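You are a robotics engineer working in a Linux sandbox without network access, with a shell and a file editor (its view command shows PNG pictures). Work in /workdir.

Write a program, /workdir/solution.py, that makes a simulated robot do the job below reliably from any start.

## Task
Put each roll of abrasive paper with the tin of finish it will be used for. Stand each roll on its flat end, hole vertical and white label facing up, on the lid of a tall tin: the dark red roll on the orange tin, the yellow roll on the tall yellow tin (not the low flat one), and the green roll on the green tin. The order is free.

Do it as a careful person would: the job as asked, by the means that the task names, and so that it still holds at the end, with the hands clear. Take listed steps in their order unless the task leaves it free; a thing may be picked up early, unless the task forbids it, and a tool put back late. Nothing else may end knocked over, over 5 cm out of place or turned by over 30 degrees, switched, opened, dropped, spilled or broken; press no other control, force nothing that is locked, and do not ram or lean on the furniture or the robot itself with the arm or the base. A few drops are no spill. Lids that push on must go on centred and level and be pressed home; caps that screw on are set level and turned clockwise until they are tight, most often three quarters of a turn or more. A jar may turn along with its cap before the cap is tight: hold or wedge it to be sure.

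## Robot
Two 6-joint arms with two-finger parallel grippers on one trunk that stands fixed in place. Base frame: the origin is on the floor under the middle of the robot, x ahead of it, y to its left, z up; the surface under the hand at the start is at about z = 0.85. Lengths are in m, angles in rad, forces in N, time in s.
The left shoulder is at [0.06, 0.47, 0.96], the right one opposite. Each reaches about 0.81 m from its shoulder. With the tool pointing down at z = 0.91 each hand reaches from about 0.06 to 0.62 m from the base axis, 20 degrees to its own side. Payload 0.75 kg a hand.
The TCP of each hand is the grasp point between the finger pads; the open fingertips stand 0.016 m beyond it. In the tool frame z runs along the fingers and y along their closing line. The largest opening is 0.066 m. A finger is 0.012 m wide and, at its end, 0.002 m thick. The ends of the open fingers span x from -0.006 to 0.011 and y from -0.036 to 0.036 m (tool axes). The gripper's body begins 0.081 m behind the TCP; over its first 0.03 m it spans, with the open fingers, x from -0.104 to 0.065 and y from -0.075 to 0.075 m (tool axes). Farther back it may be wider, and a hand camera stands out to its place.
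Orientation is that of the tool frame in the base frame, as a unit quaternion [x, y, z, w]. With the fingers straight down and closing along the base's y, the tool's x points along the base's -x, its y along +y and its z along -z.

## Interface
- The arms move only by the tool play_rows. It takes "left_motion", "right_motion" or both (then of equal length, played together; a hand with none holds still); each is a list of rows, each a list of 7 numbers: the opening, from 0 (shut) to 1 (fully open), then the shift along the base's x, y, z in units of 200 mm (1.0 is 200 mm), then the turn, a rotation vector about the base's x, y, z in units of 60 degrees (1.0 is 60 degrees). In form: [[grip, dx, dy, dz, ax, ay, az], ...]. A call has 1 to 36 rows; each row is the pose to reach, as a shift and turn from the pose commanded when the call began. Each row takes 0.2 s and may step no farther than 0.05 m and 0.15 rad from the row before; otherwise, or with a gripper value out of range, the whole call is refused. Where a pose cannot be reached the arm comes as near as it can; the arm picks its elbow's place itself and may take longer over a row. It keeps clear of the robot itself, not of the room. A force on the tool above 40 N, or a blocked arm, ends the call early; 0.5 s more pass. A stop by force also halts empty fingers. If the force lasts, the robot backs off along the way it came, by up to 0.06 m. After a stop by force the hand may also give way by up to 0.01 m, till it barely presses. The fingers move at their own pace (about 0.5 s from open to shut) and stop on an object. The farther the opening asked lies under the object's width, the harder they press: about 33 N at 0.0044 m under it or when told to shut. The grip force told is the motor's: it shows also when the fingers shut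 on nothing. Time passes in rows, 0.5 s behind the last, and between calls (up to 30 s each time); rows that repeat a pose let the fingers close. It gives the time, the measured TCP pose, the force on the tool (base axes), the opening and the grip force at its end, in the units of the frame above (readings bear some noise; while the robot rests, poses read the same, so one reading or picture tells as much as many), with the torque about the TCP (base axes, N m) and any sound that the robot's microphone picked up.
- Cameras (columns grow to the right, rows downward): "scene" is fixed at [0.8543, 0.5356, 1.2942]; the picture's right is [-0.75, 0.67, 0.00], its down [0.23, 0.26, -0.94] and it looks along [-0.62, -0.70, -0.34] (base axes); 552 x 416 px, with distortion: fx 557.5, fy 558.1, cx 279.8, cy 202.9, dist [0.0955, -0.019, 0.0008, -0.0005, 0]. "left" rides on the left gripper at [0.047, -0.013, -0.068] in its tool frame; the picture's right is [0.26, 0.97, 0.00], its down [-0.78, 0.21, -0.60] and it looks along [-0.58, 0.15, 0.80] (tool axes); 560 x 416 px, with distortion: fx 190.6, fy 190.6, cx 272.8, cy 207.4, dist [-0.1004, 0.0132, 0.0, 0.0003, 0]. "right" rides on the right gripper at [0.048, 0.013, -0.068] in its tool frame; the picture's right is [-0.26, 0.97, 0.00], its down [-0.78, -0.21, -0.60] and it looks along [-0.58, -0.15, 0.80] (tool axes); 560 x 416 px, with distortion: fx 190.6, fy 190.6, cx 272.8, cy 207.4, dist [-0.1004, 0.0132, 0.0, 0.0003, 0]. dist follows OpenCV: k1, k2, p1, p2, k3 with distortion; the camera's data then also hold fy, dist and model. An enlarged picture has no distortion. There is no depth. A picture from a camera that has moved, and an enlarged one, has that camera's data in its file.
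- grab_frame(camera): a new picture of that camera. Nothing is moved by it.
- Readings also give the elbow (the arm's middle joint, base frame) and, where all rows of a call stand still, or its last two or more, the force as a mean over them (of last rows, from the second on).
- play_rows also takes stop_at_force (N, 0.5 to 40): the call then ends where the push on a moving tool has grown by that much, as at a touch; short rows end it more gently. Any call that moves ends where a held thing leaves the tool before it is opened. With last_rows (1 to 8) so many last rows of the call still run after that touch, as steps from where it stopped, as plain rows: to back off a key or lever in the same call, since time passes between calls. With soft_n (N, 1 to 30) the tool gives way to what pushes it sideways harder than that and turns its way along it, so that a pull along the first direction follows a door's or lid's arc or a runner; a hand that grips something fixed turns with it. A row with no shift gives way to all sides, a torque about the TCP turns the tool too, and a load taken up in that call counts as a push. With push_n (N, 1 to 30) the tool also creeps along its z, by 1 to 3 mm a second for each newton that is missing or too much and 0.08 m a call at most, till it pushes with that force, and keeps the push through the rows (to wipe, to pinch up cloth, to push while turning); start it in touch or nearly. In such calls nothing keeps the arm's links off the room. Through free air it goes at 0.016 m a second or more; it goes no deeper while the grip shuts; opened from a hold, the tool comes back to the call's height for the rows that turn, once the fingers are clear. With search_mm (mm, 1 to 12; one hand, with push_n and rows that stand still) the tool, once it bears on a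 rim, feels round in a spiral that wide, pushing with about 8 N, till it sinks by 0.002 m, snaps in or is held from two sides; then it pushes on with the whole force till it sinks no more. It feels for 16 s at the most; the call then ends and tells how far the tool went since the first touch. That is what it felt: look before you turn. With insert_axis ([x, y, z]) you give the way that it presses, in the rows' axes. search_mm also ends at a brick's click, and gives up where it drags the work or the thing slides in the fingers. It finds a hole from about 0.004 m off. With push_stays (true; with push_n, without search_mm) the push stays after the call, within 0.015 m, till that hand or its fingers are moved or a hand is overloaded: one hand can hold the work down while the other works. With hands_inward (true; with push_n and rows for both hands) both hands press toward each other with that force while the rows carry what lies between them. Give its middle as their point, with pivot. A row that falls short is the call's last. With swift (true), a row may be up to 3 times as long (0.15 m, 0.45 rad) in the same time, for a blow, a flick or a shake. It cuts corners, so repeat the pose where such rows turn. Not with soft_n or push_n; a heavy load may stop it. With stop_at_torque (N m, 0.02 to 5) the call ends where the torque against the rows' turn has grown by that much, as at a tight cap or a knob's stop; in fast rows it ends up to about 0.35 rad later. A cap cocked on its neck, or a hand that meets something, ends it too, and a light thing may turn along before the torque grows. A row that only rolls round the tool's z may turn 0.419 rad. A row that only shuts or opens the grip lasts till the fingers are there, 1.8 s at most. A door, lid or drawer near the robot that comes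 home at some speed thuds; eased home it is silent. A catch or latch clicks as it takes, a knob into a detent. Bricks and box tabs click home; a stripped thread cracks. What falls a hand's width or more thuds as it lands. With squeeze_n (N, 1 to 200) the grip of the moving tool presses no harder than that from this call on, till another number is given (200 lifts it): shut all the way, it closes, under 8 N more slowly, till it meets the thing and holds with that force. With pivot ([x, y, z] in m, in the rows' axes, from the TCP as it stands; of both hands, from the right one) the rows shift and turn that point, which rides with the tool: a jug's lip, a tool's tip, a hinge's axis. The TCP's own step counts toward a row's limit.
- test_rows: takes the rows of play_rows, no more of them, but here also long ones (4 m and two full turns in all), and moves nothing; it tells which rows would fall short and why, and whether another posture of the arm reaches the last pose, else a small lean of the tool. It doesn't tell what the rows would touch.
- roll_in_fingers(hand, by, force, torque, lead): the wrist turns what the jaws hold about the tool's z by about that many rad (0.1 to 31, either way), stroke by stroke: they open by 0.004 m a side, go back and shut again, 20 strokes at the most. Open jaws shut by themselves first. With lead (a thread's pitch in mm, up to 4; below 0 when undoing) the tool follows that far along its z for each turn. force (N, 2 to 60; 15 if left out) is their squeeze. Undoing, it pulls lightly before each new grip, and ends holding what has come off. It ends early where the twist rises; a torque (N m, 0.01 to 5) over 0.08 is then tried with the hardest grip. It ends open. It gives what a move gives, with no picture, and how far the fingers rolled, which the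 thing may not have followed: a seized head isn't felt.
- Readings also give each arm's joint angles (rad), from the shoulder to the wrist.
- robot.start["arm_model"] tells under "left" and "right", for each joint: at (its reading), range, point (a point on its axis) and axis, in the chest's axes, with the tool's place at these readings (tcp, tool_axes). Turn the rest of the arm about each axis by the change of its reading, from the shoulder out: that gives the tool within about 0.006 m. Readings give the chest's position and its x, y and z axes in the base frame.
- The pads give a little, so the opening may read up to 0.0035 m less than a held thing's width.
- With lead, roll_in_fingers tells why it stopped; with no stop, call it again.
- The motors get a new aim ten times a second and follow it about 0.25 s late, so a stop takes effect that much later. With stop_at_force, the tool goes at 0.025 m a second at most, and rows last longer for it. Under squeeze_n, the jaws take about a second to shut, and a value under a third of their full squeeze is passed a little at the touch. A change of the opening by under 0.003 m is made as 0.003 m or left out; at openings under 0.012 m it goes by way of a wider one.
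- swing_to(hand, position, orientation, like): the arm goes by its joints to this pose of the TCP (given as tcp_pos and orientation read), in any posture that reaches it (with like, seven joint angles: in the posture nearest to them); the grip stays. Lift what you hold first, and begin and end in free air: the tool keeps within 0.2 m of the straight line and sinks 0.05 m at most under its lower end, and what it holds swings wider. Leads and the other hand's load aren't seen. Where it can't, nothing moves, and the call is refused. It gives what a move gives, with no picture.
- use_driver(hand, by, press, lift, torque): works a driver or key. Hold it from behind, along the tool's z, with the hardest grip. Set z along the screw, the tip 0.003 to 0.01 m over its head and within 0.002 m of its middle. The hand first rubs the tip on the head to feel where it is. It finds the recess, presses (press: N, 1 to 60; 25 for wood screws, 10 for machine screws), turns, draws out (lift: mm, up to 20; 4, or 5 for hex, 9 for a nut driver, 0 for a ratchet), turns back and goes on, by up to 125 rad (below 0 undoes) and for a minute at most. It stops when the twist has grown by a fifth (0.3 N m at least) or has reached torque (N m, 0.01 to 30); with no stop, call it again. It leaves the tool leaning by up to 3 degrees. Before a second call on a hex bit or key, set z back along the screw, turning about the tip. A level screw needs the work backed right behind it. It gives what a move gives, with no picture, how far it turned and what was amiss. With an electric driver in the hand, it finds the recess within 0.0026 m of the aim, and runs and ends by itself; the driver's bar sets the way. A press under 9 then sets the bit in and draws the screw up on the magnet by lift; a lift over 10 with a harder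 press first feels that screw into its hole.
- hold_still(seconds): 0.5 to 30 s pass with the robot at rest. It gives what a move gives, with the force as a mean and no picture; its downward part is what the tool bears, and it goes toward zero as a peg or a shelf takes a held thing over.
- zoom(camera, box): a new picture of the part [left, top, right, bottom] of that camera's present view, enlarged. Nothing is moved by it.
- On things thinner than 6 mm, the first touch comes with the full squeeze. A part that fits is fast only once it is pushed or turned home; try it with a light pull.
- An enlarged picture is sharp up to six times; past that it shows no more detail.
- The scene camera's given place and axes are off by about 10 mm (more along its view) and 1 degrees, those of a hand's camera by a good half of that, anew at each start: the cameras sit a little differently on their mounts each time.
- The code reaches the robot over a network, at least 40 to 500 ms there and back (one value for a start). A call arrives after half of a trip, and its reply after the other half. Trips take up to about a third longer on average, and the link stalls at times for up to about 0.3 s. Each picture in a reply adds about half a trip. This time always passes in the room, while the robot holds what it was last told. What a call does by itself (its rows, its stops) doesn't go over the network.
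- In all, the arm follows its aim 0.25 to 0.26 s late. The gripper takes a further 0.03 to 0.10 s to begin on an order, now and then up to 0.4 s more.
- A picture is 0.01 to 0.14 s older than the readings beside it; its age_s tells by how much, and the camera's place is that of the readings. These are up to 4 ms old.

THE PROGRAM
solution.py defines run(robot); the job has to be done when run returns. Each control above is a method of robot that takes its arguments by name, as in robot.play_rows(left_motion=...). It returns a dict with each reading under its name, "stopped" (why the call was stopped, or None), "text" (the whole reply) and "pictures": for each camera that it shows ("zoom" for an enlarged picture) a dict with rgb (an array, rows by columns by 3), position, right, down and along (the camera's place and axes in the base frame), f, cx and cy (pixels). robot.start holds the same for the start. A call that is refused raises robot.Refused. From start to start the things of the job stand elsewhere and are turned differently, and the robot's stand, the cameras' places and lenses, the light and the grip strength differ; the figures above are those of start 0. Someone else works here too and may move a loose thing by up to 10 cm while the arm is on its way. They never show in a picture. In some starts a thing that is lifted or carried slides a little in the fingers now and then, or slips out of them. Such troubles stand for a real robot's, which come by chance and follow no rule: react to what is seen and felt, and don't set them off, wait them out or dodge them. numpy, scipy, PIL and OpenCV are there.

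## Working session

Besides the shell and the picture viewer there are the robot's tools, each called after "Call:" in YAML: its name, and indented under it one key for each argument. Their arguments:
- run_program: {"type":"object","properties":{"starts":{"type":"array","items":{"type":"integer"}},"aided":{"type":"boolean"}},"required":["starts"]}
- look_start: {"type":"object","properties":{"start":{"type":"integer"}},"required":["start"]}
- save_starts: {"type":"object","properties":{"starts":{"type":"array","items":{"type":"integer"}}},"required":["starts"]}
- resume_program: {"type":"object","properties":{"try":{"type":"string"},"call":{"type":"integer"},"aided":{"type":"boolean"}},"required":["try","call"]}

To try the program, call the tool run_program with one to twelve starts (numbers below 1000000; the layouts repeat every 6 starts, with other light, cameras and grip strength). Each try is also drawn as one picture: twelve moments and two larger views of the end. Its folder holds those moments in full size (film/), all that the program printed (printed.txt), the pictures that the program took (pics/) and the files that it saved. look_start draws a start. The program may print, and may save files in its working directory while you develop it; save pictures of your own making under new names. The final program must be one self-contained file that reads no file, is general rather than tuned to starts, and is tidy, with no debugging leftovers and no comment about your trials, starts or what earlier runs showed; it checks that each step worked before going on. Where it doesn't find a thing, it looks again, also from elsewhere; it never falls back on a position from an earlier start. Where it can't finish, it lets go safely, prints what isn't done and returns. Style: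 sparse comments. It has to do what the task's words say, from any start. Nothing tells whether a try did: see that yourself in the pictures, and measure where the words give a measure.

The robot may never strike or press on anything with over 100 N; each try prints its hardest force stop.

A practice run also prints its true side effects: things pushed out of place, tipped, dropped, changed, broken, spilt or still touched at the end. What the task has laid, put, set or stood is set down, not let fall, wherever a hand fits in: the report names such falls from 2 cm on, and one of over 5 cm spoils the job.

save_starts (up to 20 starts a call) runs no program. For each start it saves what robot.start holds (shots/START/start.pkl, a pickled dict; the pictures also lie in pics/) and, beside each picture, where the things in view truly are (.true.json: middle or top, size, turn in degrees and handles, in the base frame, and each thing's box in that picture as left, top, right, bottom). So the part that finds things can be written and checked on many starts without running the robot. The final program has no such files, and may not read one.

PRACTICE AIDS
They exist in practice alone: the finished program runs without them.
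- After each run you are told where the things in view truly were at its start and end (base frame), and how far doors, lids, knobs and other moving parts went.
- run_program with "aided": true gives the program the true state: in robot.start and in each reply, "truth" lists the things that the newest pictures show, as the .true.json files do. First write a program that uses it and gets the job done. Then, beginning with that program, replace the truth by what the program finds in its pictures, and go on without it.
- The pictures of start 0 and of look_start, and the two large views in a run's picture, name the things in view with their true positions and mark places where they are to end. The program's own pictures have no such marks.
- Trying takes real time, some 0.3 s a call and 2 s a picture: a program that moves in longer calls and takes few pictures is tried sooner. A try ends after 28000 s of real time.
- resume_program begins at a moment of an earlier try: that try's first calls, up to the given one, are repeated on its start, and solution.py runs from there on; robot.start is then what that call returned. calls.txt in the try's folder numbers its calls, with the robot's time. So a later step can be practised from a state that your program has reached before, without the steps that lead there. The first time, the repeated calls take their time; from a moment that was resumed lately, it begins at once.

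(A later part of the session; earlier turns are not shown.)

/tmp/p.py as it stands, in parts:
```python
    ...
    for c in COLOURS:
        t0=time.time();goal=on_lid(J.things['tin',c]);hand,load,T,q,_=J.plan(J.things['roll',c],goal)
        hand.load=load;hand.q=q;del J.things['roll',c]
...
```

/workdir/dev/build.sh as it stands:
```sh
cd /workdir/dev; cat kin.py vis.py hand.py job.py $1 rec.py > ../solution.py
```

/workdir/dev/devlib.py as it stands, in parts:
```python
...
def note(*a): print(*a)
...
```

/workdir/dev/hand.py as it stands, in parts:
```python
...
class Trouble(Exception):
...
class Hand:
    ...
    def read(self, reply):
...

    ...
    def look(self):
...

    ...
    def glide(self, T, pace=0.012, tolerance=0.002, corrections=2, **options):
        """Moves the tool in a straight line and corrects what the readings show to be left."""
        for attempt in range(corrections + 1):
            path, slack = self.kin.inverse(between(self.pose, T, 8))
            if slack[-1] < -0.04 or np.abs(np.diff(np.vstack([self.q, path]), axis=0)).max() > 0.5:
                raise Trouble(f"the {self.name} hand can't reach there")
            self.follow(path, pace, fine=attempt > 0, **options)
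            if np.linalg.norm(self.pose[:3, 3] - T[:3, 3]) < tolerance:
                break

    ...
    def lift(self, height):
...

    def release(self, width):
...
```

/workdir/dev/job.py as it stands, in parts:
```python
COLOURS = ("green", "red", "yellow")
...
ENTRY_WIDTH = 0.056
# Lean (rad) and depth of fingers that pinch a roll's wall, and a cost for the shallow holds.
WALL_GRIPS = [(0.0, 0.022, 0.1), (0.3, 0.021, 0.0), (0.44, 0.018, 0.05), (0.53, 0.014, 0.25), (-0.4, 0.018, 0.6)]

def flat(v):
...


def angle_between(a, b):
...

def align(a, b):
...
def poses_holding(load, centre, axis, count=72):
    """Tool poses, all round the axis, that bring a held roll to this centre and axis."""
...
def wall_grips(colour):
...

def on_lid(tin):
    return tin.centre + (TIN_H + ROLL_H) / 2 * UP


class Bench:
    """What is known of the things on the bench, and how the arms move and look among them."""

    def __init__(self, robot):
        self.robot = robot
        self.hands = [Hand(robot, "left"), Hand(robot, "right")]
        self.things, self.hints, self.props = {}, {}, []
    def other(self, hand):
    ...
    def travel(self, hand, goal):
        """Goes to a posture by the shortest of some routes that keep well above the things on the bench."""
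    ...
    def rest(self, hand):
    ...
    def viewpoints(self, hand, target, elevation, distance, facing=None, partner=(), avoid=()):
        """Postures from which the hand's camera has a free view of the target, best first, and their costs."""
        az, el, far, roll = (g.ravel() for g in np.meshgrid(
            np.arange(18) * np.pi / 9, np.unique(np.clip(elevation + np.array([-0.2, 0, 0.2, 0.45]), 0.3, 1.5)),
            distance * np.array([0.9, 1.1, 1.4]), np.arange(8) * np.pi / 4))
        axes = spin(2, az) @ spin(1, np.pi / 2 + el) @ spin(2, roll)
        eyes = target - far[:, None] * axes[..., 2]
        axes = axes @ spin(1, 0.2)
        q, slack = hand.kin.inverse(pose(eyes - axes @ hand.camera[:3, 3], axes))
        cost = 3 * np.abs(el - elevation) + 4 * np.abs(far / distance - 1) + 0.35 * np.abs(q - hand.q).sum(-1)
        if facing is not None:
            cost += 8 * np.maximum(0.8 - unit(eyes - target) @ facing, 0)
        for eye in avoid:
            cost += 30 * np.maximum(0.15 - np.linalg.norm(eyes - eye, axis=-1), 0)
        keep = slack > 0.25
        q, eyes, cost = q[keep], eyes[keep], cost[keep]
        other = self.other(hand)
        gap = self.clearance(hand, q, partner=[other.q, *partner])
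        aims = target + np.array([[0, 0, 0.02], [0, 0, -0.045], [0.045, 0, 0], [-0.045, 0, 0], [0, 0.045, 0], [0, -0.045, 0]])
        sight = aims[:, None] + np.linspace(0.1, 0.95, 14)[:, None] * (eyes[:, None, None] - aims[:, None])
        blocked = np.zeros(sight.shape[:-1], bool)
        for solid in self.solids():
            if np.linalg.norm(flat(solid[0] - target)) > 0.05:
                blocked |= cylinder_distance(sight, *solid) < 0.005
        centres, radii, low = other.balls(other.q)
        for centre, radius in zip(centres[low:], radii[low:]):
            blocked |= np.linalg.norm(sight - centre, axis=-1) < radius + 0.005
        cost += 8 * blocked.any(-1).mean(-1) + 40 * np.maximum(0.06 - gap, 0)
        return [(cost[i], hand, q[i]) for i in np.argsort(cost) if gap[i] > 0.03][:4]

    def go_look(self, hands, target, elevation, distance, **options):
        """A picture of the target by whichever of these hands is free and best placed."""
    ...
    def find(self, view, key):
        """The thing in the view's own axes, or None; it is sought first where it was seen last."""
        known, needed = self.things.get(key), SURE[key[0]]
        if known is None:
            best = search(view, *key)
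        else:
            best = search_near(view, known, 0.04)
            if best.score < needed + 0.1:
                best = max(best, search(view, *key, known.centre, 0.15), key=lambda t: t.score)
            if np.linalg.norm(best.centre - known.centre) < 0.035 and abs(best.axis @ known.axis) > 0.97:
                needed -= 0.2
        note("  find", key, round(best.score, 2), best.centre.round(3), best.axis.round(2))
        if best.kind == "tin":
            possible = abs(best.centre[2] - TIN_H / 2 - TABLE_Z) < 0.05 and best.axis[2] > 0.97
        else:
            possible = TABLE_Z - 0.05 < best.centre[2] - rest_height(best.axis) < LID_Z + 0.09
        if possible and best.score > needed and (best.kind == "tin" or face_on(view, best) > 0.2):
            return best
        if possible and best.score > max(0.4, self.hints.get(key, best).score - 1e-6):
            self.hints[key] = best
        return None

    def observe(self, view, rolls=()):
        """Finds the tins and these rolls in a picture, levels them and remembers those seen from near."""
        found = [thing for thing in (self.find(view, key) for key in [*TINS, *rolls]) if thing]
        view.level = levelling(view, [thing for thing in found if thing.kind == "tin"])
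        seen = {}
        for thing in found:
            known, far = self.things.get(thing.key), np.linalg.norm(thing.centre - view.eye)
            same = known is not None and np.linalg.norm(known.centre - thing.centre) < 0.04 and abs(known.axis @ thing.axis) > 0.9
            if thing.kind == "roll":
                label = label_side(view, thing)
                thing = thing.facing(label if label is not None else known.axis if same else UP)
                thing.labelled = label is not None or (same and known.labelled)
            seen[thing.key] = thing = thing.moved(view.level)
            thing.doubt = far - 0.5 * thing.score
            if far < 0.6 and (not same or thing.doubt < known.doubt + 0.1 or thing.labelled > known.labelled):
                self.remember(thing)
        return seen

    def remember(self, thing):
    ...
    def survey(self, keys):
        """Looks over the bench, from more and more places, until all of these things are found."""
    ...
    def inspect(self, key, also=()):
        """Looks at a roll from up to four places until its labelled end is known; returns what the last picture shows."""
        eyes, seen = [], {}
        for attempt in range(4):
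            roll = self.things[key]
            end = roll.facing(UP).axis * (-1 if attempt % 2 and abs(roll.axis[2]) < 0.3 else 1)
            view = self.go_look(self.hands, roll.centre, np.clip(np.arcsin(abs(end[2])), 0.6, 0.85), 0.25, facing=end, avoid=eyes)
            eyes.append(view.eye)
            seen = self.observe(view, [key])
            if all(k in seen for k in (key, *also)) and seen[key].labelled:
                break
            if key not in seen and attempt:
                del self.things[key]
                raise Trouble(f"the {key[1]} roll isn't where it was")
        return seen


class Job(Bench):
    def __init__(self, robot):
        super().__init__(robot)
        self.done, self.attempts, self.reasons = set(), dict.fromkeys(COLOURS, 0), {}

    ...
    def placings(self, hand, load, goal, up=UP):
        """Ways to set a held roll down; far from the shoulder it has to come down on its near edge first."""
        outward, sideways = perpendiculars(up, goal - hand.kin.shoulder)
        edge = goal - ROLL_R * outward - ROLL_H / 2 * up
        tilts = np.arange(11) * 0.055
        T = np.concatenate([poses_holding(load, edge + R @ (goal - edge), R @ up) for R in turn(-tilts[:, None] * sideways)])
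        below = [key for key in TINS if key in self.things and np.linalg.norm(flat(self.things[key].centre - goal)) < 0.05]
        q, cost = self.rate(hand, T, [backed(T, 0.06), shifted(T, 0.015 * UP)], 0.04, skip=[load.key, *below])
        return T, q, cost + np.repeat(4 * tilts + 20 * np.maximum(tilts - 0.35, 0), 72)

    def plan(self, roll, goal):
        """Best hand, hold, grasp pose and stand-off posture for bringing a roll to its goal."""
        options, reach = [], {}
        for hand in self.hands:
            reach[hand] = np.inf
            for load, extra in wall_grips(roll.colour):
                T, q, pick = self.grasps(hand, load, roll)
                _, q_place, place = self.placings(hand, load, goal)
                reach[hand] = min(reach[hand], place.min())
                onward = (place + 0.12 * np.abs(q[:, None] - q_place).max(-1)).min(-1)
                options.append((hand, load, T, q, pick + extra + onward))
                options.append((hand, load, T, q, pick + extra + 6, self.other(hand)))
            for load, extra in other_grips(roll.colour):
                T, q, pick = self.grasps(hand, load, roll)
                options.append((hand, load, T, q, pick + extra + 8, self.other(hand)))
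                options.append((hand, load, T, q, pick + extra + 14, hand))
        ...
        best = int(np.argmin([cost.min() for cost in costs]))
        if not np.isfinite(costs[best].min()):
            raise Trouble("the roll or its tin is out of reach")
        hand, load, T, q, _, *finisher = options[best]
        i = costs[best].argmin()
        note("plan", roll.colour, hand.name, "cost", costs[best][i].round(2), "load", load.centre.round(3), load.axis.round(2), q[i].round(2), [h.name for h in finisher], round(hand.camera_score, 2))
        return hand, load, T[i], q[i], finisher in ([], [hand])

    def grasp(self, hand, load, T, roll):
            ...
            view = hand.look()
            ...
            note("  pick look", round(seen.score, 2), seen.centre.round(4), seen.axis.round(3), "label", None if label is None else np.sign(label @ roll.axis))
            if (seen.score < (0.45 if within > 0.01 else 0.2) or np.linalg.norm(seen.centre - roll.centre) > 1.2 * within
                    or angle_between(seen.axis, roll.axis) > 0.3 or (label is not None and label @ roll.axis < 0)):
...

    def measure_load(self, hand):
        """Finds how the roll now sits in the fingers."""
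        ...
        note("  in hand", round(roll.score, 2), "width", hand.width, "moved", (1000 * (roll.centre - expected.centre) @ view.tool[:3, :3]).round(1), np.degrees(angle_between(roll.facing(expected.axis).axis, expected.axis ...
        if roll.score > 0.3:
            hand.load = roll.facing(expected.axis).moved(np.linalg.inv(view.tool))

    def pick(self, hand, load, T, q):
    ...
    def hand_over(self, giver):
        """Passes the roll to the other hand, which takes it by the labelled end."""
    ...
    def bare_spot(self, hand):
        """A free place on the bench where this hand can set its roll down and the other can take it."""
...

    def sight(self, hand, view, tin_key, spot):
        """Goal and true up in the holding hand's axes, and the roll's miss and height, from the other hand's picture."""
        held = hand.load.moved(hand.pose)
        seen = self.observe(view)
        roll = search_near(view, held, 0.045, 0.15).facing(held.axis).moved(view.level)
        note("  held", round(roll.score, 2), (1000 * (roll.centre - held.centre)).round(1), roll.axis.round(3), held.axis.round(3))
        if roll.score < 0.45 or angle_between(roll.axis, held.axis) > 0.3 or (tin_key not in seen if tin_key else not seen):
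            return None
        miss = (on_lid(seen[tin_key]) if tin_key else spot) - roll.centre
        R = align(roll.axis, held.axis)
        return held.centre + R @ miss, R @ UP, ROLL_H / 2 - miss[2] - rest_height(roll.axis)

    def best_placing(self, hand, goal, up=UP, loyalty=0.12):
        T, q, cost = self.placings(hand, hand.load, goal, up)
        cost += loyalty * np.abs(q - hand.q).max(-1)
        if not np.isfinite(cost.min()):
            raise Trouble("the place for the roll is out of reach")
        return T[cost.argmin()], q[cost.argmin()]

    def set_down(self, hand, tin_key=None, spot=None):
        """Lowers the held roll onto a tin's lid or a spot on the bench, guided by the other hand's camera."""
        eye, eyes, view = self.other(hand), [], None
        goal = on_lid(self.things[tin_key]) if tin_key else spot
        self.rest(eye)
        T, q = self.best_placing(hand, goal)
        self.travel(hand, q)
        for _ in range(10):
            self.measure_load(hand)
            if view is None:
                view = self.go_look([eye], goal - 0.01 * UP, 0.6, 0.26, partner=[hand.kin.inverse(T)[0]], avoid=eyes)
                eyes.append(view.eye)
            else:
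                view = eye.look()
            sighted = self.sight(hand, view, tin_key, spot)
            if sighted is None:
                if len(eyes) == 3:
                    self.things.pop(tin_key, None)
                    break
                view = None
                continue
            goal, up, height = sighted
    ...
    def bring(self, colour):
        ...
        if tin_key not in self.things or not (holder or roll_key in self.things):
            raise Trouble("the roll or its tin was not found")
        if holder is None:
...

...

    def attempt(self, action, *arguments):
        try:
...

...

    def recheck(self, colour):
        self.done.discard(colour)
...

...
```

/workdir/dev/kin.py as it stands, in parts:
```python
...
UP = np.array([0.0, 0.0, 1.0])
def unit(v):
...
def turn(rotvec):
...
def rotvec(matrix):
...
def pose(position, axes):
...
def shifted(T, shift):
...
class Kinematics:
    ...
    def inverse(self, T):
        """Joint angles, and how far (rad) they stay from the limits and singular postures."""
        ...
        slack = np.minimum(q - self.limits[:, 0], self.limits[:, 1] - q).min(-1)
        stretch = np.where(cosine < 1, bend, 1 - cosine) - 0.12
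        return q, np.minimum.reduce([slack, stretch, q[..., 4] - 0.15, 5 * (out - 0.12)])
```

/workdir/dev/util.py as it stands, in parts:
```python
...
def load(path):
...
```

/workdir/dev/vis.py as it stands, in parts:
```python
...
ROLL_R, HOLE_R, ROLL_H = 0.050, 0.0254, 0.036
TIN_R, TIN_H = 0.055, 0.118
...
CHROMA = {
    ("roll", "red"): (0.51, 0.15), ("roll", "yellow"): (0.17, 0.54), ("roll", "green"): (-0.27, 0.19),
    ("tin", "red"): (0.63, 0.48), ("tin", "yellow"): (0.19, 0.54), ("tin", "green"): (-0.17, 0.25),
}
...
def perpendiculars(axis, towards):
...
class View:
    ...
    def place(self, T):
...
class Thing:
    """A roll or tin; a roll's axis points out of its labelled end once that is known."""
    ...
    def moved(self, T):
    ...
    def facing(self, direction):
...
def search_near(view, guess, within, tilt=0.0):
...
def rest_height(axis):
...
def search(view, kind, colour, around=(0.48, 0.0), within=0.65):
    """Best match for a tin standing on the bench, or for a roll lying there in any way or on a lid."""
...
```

```bash
cd /workdir; python3 - <<'E'
def edit(path, pairs):
    s=open(path).read()
    for a,b in pairs:
        assert s.count(a)==1,(a,s.count(a))
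        s=s.replace(a,b)
    open(path,'w').write(s)
edit('dev/kin.py',[('''        stretch = np.where(cosine < 1, bend, 1 - cosine) - 0.12
''','''        # With the elbow nearly straight, joint friction reads as a force that stops the arm.
        stretch = np.interp(bend, [0.0, 0.5, 0.7, 3.0], [-0.07, 0.05, 0.45, 3.0])
''')])
edit('dev/hand.py',[("if slack[-1] < -0.04 or","if slack[-1] < -0.02 or")])
s=open('dev/job.py').read()
a=s.index("    def sight("); b=s.index("    def attempt(")
s=s[:a]+'''    def sight(self, hand, view, tin_key, spot):
        """Goal and true up in the holding hand's axes, and the roll's height over it, from the other hand's picture."""
        held = hand.load.moved(hand.pose)
        seen = self.observe(view)
        roll = search_near(view, held, 0.045, 0.15).facing(held.axis).moved(view.level)
        note("  held", round(roll.score, 2), (1000 * (roll.centre - held.centre)).round(1), roll.axis.round(3), held.axis.round(3))
        if roll.score < 0.45 or angle_between(roll.axis, held.axis) > 0.3 or (tin_key and tin_key not in seen):
            return None
        miss = (on_lid(seen[tin_key]) if tin_key else spot) - roll.centre
        R = align(roll.axis, held.axis)
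        return held.centre + R @ miss, R @ UP, ROLL_H / 2 - miss[2] - rest_height(roll.axis)

    def best_placing(self, hand, goal, up=UP, planned=None):
        T, q, cost = self.placings(hand, hand.load, goal, up)
        if planned is None:
            cost += 0.12 * np.abs(q - hand.q).max(-1)
        else:
            cost += 3 * np.linalg.norm(rotvec(T[:, :3, :3] @ planned[:3, :3].T), axis=-1) ** 2
        if not np.isfinite(cost.min()):
            raise Trouble("the place for the roll is out of reach")
        return T[cost.argmin()], q[cost.argmin()]

    def set_down(self, hand, tin_key=None, spot=None):
        """Lowers the held roll onto a tin's lid or a spot on the bench, guided by the other hand's camera."""
        eye, eyes, view, lowered_from = self.other(hand), [], None, np.inf
        goal = on_lid(self.things[tin_key]) if tin_key else spot
        self.rest(eye)
        T, q = self.best_placing(hand, goal)
        self.travel(hand, q)
        for _ in range(10):
            self.measure_load(hand)
            if view is None:
                view = self.go_look([eye], goal - 0.01 * UP, 0.6, 0.26, partner=[hand.kin.inverse(T)[0]], avoid=eyes)
                eyes.append(view.eye)
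            else:
                view = eye.look()
            sighted = self.sight(hand, view, tin_key, spot)
            if sighted is None and len(eyes) < 3:
                view = None
                continue
            if sighted is None:
                self.things.pop(tin_key, None)
                raise Trouble("the roll and its place could not be seen together")
            goal, up, height = sighted
            held = hand.load.moved(hand.pose)
            if np.linalg.norm(flat(goal - hand.load.moved(T).centre)) > 0.06:
                raise Trouble("the tin isn't where it was seen")
            if height > 0.022:
                T = self.best_placing(hand, goal, up, T)[0]
            else:
                T = shifted(hand.pose, tilted_centre(goal, up, held.axis) - held.centre)
            miss = np.linalg.norm(np.cross(T[:3, 3] - hand.pose[:3, 3], up))
            note("  place", "height", round(1000 * height, 1), "miss", round(1000 * miss, 1), "tilt", np.degrees(angle_between(hand.load.moved(T).axis, up)).round(1), hand.q.round(2))
            touching = lowered_from < np.inf and (height < 0.001 or lowered_from - 0.003 < height < 0.01)
            if touching and miss < 0.008:
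                self.things[held.key] = Thing(*held.key, on_lid(self.things[tin_key]) if tin_key else spot, UP)
                hand.release(0.052)
                return
            hand.engaged = True
            lowered_from = height if height < 0.022 and miss < 0.006 else np.inf
            if lowered_from < np.inf:
                hand.glide(shifted(T, -0.004 * up), pace=0.006, corrections=0)
            else:
                hand.glide(shifted(T, 0.012 * up))
        raise Trouble("the roll could not be brought onto its place")

    def deliver(self, hand):
        """Brings a held roll onto its tin, by way of the other hand or the bench where it has to."""
        colour = hand.load.colour
        if hand.load.axis[2] > -0.5:
            hand = self.hand_over(hand)
        goal = on_lid(self.things["tin", colour])
        fresh = min(self.placings(h, load, goal)[2].min() for load, _ in wall_grips(colour) for h in self.hands)
        cost = self.placings(hand, hand.load, goal)[2].min()
        note("deliver", round(cost, 2), round(fresh, 2))
        if cost > max(fresh + 1.0, 3.2) + 2 * self.regrips[colour]:
            self.regrips[colour] += 1
            self.set_down(hand, spot=self.bare_spot(hand))
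            self.rest(hand)
        else:
            self.set_down(hand, ("tin", colour))
            self.rest(hand)
            self.check(colour)

    def check(self, colour):
        """Looks whether the roll stands on the middle of its lid, label up."""
        roll_key, tin_key = ("roll", colour), ("tin", colour)
        self.done.discard(colour)
        self.things[roll_key].labelled = False
        for _ in range(2):
            seen, eye = self.inspect(roll_key, [tin_key])
            if roll_key in seen and tin_key in seen:
                roll = seen[roll_key]
                self.remember(roll)
                # A tin's distance is the least certain part of its fit, so it may slide along the line of sight.
                ray, miss = unit(seen[tin_key].centre - eye), roll.centre - on_lid(seen[tin_key])
                slide = miss[2] / ray[2]
                note("result", colour, (1000 * (miss - slide * ray)).round(1), round(1000 * slide), roll.axis.round(2), roll.labelled)
                if np.linalg.norm(miss - slide * ray) < 0.02 and abs(slide) < 0.035 and roll.axis[2] > 0.98:
                    self.done.add(colour)
                    return
        raise Trouble("it does not stand as it should")

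    def bring(self, colour):
        roll_key, tin_key = ("roll", colour), ("tin", colour)
        holder = next((hand for hand in self.hands if hand.load), None)
        self.survey([tin_key] if holder else [roll_key, tin_key])
        if tin_key not in self.things or not (holder or roll_key in self.things):
            raise Trouble("the roll or its tin was not found")
        if holder is None:
            if not self.things[roll_key].labelled or self.things[roll_key].doubt > -0.05:
                self.inspect(roll_key)
            roll, goal = self.things[roll_key], on_lid(self.things[tin_key])
            plan = self.plan(roll, goal)
            if plan is None and np.linalg.norm(roll.centre - goal) < 0.04:
                return self.check(colour)
            if plan is None:
                del self.things[roll_key], self.things[tin_key]
                raise Trouble("the roll or its tin is out of reach")
            holder = plan[0]
            self.pick(*plan)
        self.deliver(holder)

    def recover(self):
        """Gets the hands clear after a mishap; a roll that is still held stays in the hand."""
        for hand in self.hands:
            if hand.load or hand.engaged:
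                hand.read(self.robot.hold_still(seconds=0.5))
                if hand.load is None or hand.width < 0.012 or (hand.engaged and self.other(hand).load):
                    hand.release(ENTRY_WIDTH)
                elif hand.engaged:
                    hand.lift(0.04)

'''+s[b:]
a=s.index("    def recheck(")
s=s[:a]+'''    def work_on(self, colour):
        """Tries to bring one roll onto its tin; a roll that can't get there is put back on the bench."""
        for _ in range(6):
            self.reasons[colour] = self.attempt(self.bring, colour)
            if self.reasons[colour]:
                self.attempt(self.recover)
            if colour in self.done or (self.reasons[colour] in GIVE_WAY and not any(hand.load for hand in self.hands)):
                break
        for hand in self.hands * 2:
            if hand.load and self.attempt(self.put_aside, hand):
                self.attempt(self.recover)

    def run(self):
        self.attempt(self.survey, list(CHROMA))
        for _ in range(3):
            for colour in COLOURS:
                if colour not in self.done and not any(hand.load for hand in self.hands):
                    self.work_on(colour)
            for colour in sorted(self.done):
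                self.reasons[colour] = self.attempt(self.check, colour)
            if len(self.done) == len(COLOURS):
                break
        for hand in self.hands + self.hands[:1]:
            self.attempt(self.rest, hand)
        for colour in COLOURS:
            if colour not in self.done:
                print(f"Not done: the {colour} roll on its tin ({self.reasons.get(colour) or 'too many tries'}).")


def run(robot):
    Job(robot).run()
'''
open('dev/job.py','w').write(s)
edit('dev/job.py',[
("WALL_GRIPS = [(0.0, 0.022, 0.1), (0.3, 0.021, 0.0), (0.44, 0.018, 0.05), (0.53, 0.014, 0.25), (-0.4, 0.018, 0.6)]",
 "WALL_GRIPS = [(0.0, 0.019, 0.1), (0.3, 0.016, 0.0), (0.43, 0.0125, 0.15), (0.55, 0.01, 0.35), (-0.4, 0.013, 0.6)]\n"
 "NOT_FOUND, TOO_FAR = \"the roll or its tin was not found\", \"the roll or its tin is out of reach\"\nGIVE_WAY = (NOT_FOUND, TOO_FAR)"),
('raise Trouble("the roll or its tin was not found")','raise Trouble(NOT_FOUND)'),
('''                del self.things[roll_key], self.things[tin_key]
                raise Trouble("the roll or its tin is out of reach")''','''                del self.things[roll_key], self.things[tin_key]
                raise Trouble(TOO_FAR)'''),
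('''            raise Trouble("the roll or its tin is out of reach")
        hand, load''','''            return None
        hand, load'''),
("return hand, load, T[i], q[i], finisher in ([], [hand])","return hand, load, T[i], q[i]"),
("self.done, self.attempts, self.reasons = set(), dict.fromkeys(COLOURS, 0), {}","self.done, self.regrips, self.reasons = set(), dict.fromkeys(COLOURS, 0), {}"),
('''def on_lid(tin):
    return tin.centre + (TIN_H + ROLL_H) / 2 * UP
''','''def on_lid(tin):
    return tin.centre + (TIN_H + ROLL_H) / 2 * UP


def tilted_centre(goal, up, axis):
    """Where a roll with this axis has to touch down so that it tips onto the goal; its low edge slips back a little."""
    downhill, tilt = perpendiculars(up, axis)[0], angle_between(up, axis)
    edge = goal + (ROLL_R - 0.022 * tilt) * downhill - ROLL_H / 2 * up
    return edge + align(up, axis) @ (ROLL_H / 2 * up - ROLL_R * downhill)
'''),
('''        outward, sideways = perpendiculars(up, goal - hand.kin.shoulder)
        edge = goal - ROLL_R * outward - ROLL_H / 2 * up
        tilts = np.arange(11) * 0.055
        T = np.concatenate([poses_holding(load, edge + R @ (goal - edge), R @ up) for R in turn(-tilts[:, None] * sideways)])
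''','''        tilts = np.arange(14) * 0.055
        axes = turn(-tilts[:, None] * perpendiculars(up, goal - hand.kin.shoulder)[1]) @ up
        T = np.concatenate([poses_holding(load, tilted_centre(goal, up, axis), axis) for axis in axes])
'''),
("4 * tilts + 20 * np.maximum(tilts - 0.35, 0)","4 * tilts + 8 * np.maximum(tilts - 0.45, 0)"),
("if possible and best.score > needed and (","if possible and best.score > needed and np.linalg.norm(best.centre - view.eye) < 0.55 and ("),
("if far < 0.6 and (not same or thing.doubt < known.doubt + 0.1 or thing.labelled > known.labelled):","if not same or thing.doubt < known.doubt + 0.1 or thing.labelled > known.labelled:"),
("np.clip(np.arcsin(abs(end[2])), 0.6, 0.85), 0.25,","0.7, 0.25,"),
("cost += 8 * np.maximum(0.8 - unit(eyes - target) @ facing, 0)","cost += 10 * np.maximum(0.62 - unit(eyes - target) @ facing, 0)"),
('''                raise Trouble(f"the {key[1]} roll isn't where it was")
        return seen''','''                raise Trouble(f"the {key[1]} roll isn't where it was")
        return seen, view.eye'''),
("returns what the last picture shows.","returns what the last one shows, and that place."),
("(0.45 if within > 0.01 else 0.2)","(0.5 if within > 0.01 else 0.3)"),
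("if roll.score > 0.3:\n            hand.load","if roll.score > 0.4:\n            hand.load"),
])
s=open('dev/summ.py').read()
s=s.replace("m=re.search(r'result \\w+ \\[(.*?)\\] .* (\\w+)$',l)","m=re.search(r'tilt ([\\d.]+)',l)\n        if m and float(m[1])>27 and 'height -' in l: show=True\n        m=re.search(r'result \\w+ \\[(.*?)\\] .* (\\w+)$',l)")
open('dev/summ.py','w').write(s)
E
sed -i 's/hand,load,T,q,_=J.plan/hand,load,T,q=J.plan/' /tmp/p.py; python3 /tmp/p.py | sed 's/  */ /g' | cut -c1-90 | paste - - | cut -c1-170; sh dev/build.sh
```

```text
plan green left cost 1.49 load [-0.008 0.036 0.019] [ 0.52 0. -0.85] [ 1.13 0.47 1.26 0.01	 0 tilt 12.6 [ 0.82 0.64 0.95 -0.35 0.87 -2.48] 0.51 0.42
plan red right cost 0.19 load [-0.004 -0.036 0.016] [ 0.3 0. -0.96] [ 0.17 -0.04 2.04 0.74	 0 tilt 0.0 [ 0.64 0.38 1.27 -0.28 1.38 -1.94] 0.82 0.55
plan yellow left cost 0.17 load [-0.004 -0.036 0.016] [ 0.3 0. -0.96] [ 1.18 0.03 1.91 -0.	 0 tilt 0.0 [0.51 0.51 1.06 0.24 1.39 2.23] 0.63 0.48
plan green left cost 1.03 load [-0.008 0.036 0.019] [ 0.52 0. -0.85] [ 0.92 0.26 1.57 0.13	 1 tilt 6.3 [ 0.7 0.62 0.95 -0.37 1.03 -2.39] 0.51 0.37
plan red right cost 0.37 load [-0.006 -0.036 0.018] [ 0.42 0. -0.91] [ 0.55 -0. 1.94 0.49 	 1 tilt 0.0 [ 0.64 0.58 0.96 -0.27 1.26 -2.46] 0.52 0.42
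plan yellow left cost 0.17 load [-0.004 -0.036 0.016] [ 0.3 0. -0.96] [ 0.9 -0.14 2.11 -0.	 1 tilt 0.0 [0.27 0.39 1.25 0.28 1.4 1.9 ] 0.8 0.53
plan green left cost 1.06 load [-0.008 0.036 0.019] [ 0.52 0. -0.85] [ 1.13 0.47 1.26 0.01	 2 tilt 6.3 [ 0.86 0.62 0.96 -0.3 0.98 -2.55] 0.51 0.47
plan red right cost 0.35 load [-0.006 -0.036 0.018] [ 0.42 0. -0.91] [ 0.27 -0.09 2.02 0.5	 2 tilt 0.0 [ 0.55 0.54 1.03 -0.34 1.31 -2.2 ] 0.6 0.46
plan yellow left cost 0.17 load [-0.004 -0.036 0.016] [ 0.3 0. -0.96] [ 1.18 0.01 1.94 -0.	 2 tilt 0.0 [0.54 0.51 1.07 0.23 1.37 2.26] 0.64 0.5
plan green left cost 2.33 load [-0.008 0.036 0.019] [ 0.52 0. -0.85] [ 0.98 0.4 1.37 0.09 	 3 tilt 25.2 [ 0.7 0.7 0.95 -0.48 0.62 -2.29] 0.47 0.31
plan red right cost 0.56 load [-0.008 -0.036 0.019] [ 0.52 0. -0.85] [ 0.51 -0.1 2.03 0.34	 3 tilt 0.0 [ 0.58 0.6 0.96 -0.32 1.13 -2.48] 0.53 0.4
plan yellow left cost 0.15 load [-0.004 -0.036 0.016] [ 0.3 0. -0.96] [ 0.99 -0.01 1.96 -0	 3 tilt 0.0 [0.32 0.41 1.22 0.29 1.42 1.86] 0.78 0.54
plan green left cost 1.25 load [-0.008 0.036 0.019] [ 0.52 0. -0.85] [ 1.13 0.47 1.26 0.01	 4 tilt 9.5 [ 0.92 0.62 0.97 -0.41 0.98 -2.31] 0.53 0.5
plan red right cost 0.19 load [-0.004 -0.036 0.016] [ 0.3 0. -0.96] [ 0.17 -0.04 2.04 0.74	 4 tilt 0.0 [ 0.62 0.32 1.35 -0.28 1.35 -1.95] 0.85 0.53
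plan yellow left cost 0.16 load [-0.004 -0.036 0.016] [ 0.3 0. -0.96] [ 1.2 0.08 1.85 -0.6	 4 tilt 0.0 [0.51 0.49 1.09 0.28 1.44 1.97] 0.67 0.5
plan green left cost 1.96 load [-0.008 0.036 0.019] [ 0.52 0. -0.85] [ 1.04 0.56 1.1 0.06 	 5 tilt 15.8 [ 0.82 0.66 0.93 -0.31 0.78 -2.57] 0.49 0.41
plan red right cost 0.19 load [-0.004 -0.036 0.016] [ 0.3 0. -0.96] [ 0.15 0.09 1.87 0.71 	 5 tilt 0.0 [ 0.55 0.49 1.1 -0.27 1.42 -2.05] 0.67 0.5
plan yellow left cost 0.18 load [-0.004 -0.036 0.016] [ 0.3 0. -0.96] [ 1.04 0.04 1.92 -0.	 5 tilt 0.0 [0.46 0.52 1.04 0.21 1.36 2.36] 0.61 0.47
```

```bash
cd /workdir && ls dev && wc -l dev/*.py solution.py && cat dev/build.sh && cat dev/kin.py
```

```text
build.sh
collect.py
collect2.py
devlib.py
evalvis.py
exp1.py
exp2.py
hand.py
job.py
job_v0.py
kin.py
rec.py
show.py
summ.py
util.py
vis.py
    52 dev/collect.py
    60 dev/collect2.py
    35 dev/devlib.py
    32 dev/evalvis.py
    33 dev/exp1.py
    46 dev/exp2.py
   163 dev/hand.py
   600 dev/job.py
   367 dev/job_v0.py
    83 dev/kin.py
    44 dev/rec.py
    11 dev/show.py
    15 dev/summ.py
    12 dev/util.py
   323 dev/vis.py
  1213 solution.py
  3089 total
cd /workdir/dev; cat kin.py vis.py hand.py job.py $1 rec.py > ../solution.py
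import copy

import cv2
import numpy as np
from scipy.spatial.transform import Rotation

UP = np.array([0.0, 0.0, 1.0])


def unit(v):
    return v / np.maximum(np.linalg.norm(v, axis=-1, keepdims=True), 1e-12)


def turn(rotvec):
    return Rotation.from_rotvec(np.reshape(rotvec, (-1, 3))).as_matrix().reshape(np.shape(rotvec) + (3,))


def rotvec(matrix):
    return Rotation.from_matrix(matrix).as_rotvec()


def pose(position, axes):
    T = np.zeros(np.shape(position)[:-1] + (4, 4))
    T[..., :3, :3], T[..., :3, 3], T[..., 3, 3] = axes, position, 1.0
    return T


def apply(T, points):
    return points @ np.swapaxes(T[..., :3, :3], -1, -2) + T[..., None, :3, 3]


def shifted(T, shift):
    return pose(T[..., :3, 3] + shift, T[..., :3, :3])


def between(A, B, n):
    s = np.arange(1, n + 1)[:, None] / n
    return pose(A[:3, 3] + s * (B[:3, 3] - A[:3, 3]), turn(s * rotvec(B[:3, :3] @ A[:3, :3].T)) @ A[:3, :3])


def spin(axis, angles):
    return turn(np.asarray(angles)[..., None] * np.eye(3)[axis])


class Kinematics:
    """Closed-form model of a waist, shoulder, elbow and spherical wrist."""

    def __init__(self, model, chest):
        points, at = np.array(model["point"]), model["at"]
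        self.shoulder = points[1] + chest
        upper, fore = points[3] - points[1], points[5] - points[3]
        self.upper, self.fore = np.linalg.norm(upper), np.linalg.norm(fore)
        self.hand = np.linalg.norm(model["tcp"] - points[5])
        self.crank = at[3] - np.arccos(unit(upper) @ unit(fore))
        self.sign = np.sign(model["axis"][0][2])
        self.limits = np.delete(np.array(model["range"]), 2, axis=0)

    def joints(self, q):
        waist = spin(2, self.sign * q[..., 0])
        elbow = self.shoulder + self.upper * (waist @ spin(1, q[..., 1] + self.crank))[..., 2]
        fore = waist @ spin(1, q[..., 1] + q[..., 2])
        wrist = elbow + self.fore * fore[..., 2]
        axes = fore @ spin(2, self.sign * q[..., 3]) @ spin(1, q[..., 4]) @ spin(2, self.sign * q[..., 5])
        return elbow, wrist, pose(wrist + self.hand * axes[..., 2], axes)

    def forward(self, q):
        return self.joints(q)[2]

    def inverse(self, T):
        """Joint angles, and how far (rad) they stay from the limits and singular postures."""
        w = T[..., :3, 3] - self.hand * T[..., :3, 2] - self.shoulder
        yaw, out = np.arctan2(w[..., 1], w[..., 0]), np.hypot(w[..., 0], w[..., 1])
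        cosine = (out ** 2 + w[..., 2] ** 2 - self.upper ** 2 - self.fore ** 2) / (2 * self.upper * self.fore)
        bend = np.arccos(np.clip(cosine, -1, 1))
        lift = np.arctan2(out, w[..., 2]) - np.arctan2(self.fore * np.sin(bend), self.upper + self.fore * np.cos(bend))
        M = np.swapaxes(spin(2, yaw) @ spin(1, lift + bend), -1, -2) @ T[..., :3, :3]
        q = np.stack([self.sign * yaw, lift - self.crank, bend + self.crank,
                      self.sign * np.arctan2(M[..., 1, 2], M[..., 0, 2]), np.arccos(np.clip(M[..., 2, 2], -1, 1)),
                      self.sign * np.arctan2(M[..., 2, 1], -M[..., 2, 0])], -1)
        slack = np.minimum(q - self.limits[:, 0], self.limits[:, 1] - q).min(-1)
        # With the elbow nearly straight, joint friction reads as a force that stops the arm.
        stretch = np.interp(bend, [0.0, 0.5, 0.7, 3.0], [-0.07, 0.05, 0.45, 3.0])
        return q, np.minimum.reduce([slack, stretch, q[..., 4] - 0.15, 5 * (out - 0.12)])
```

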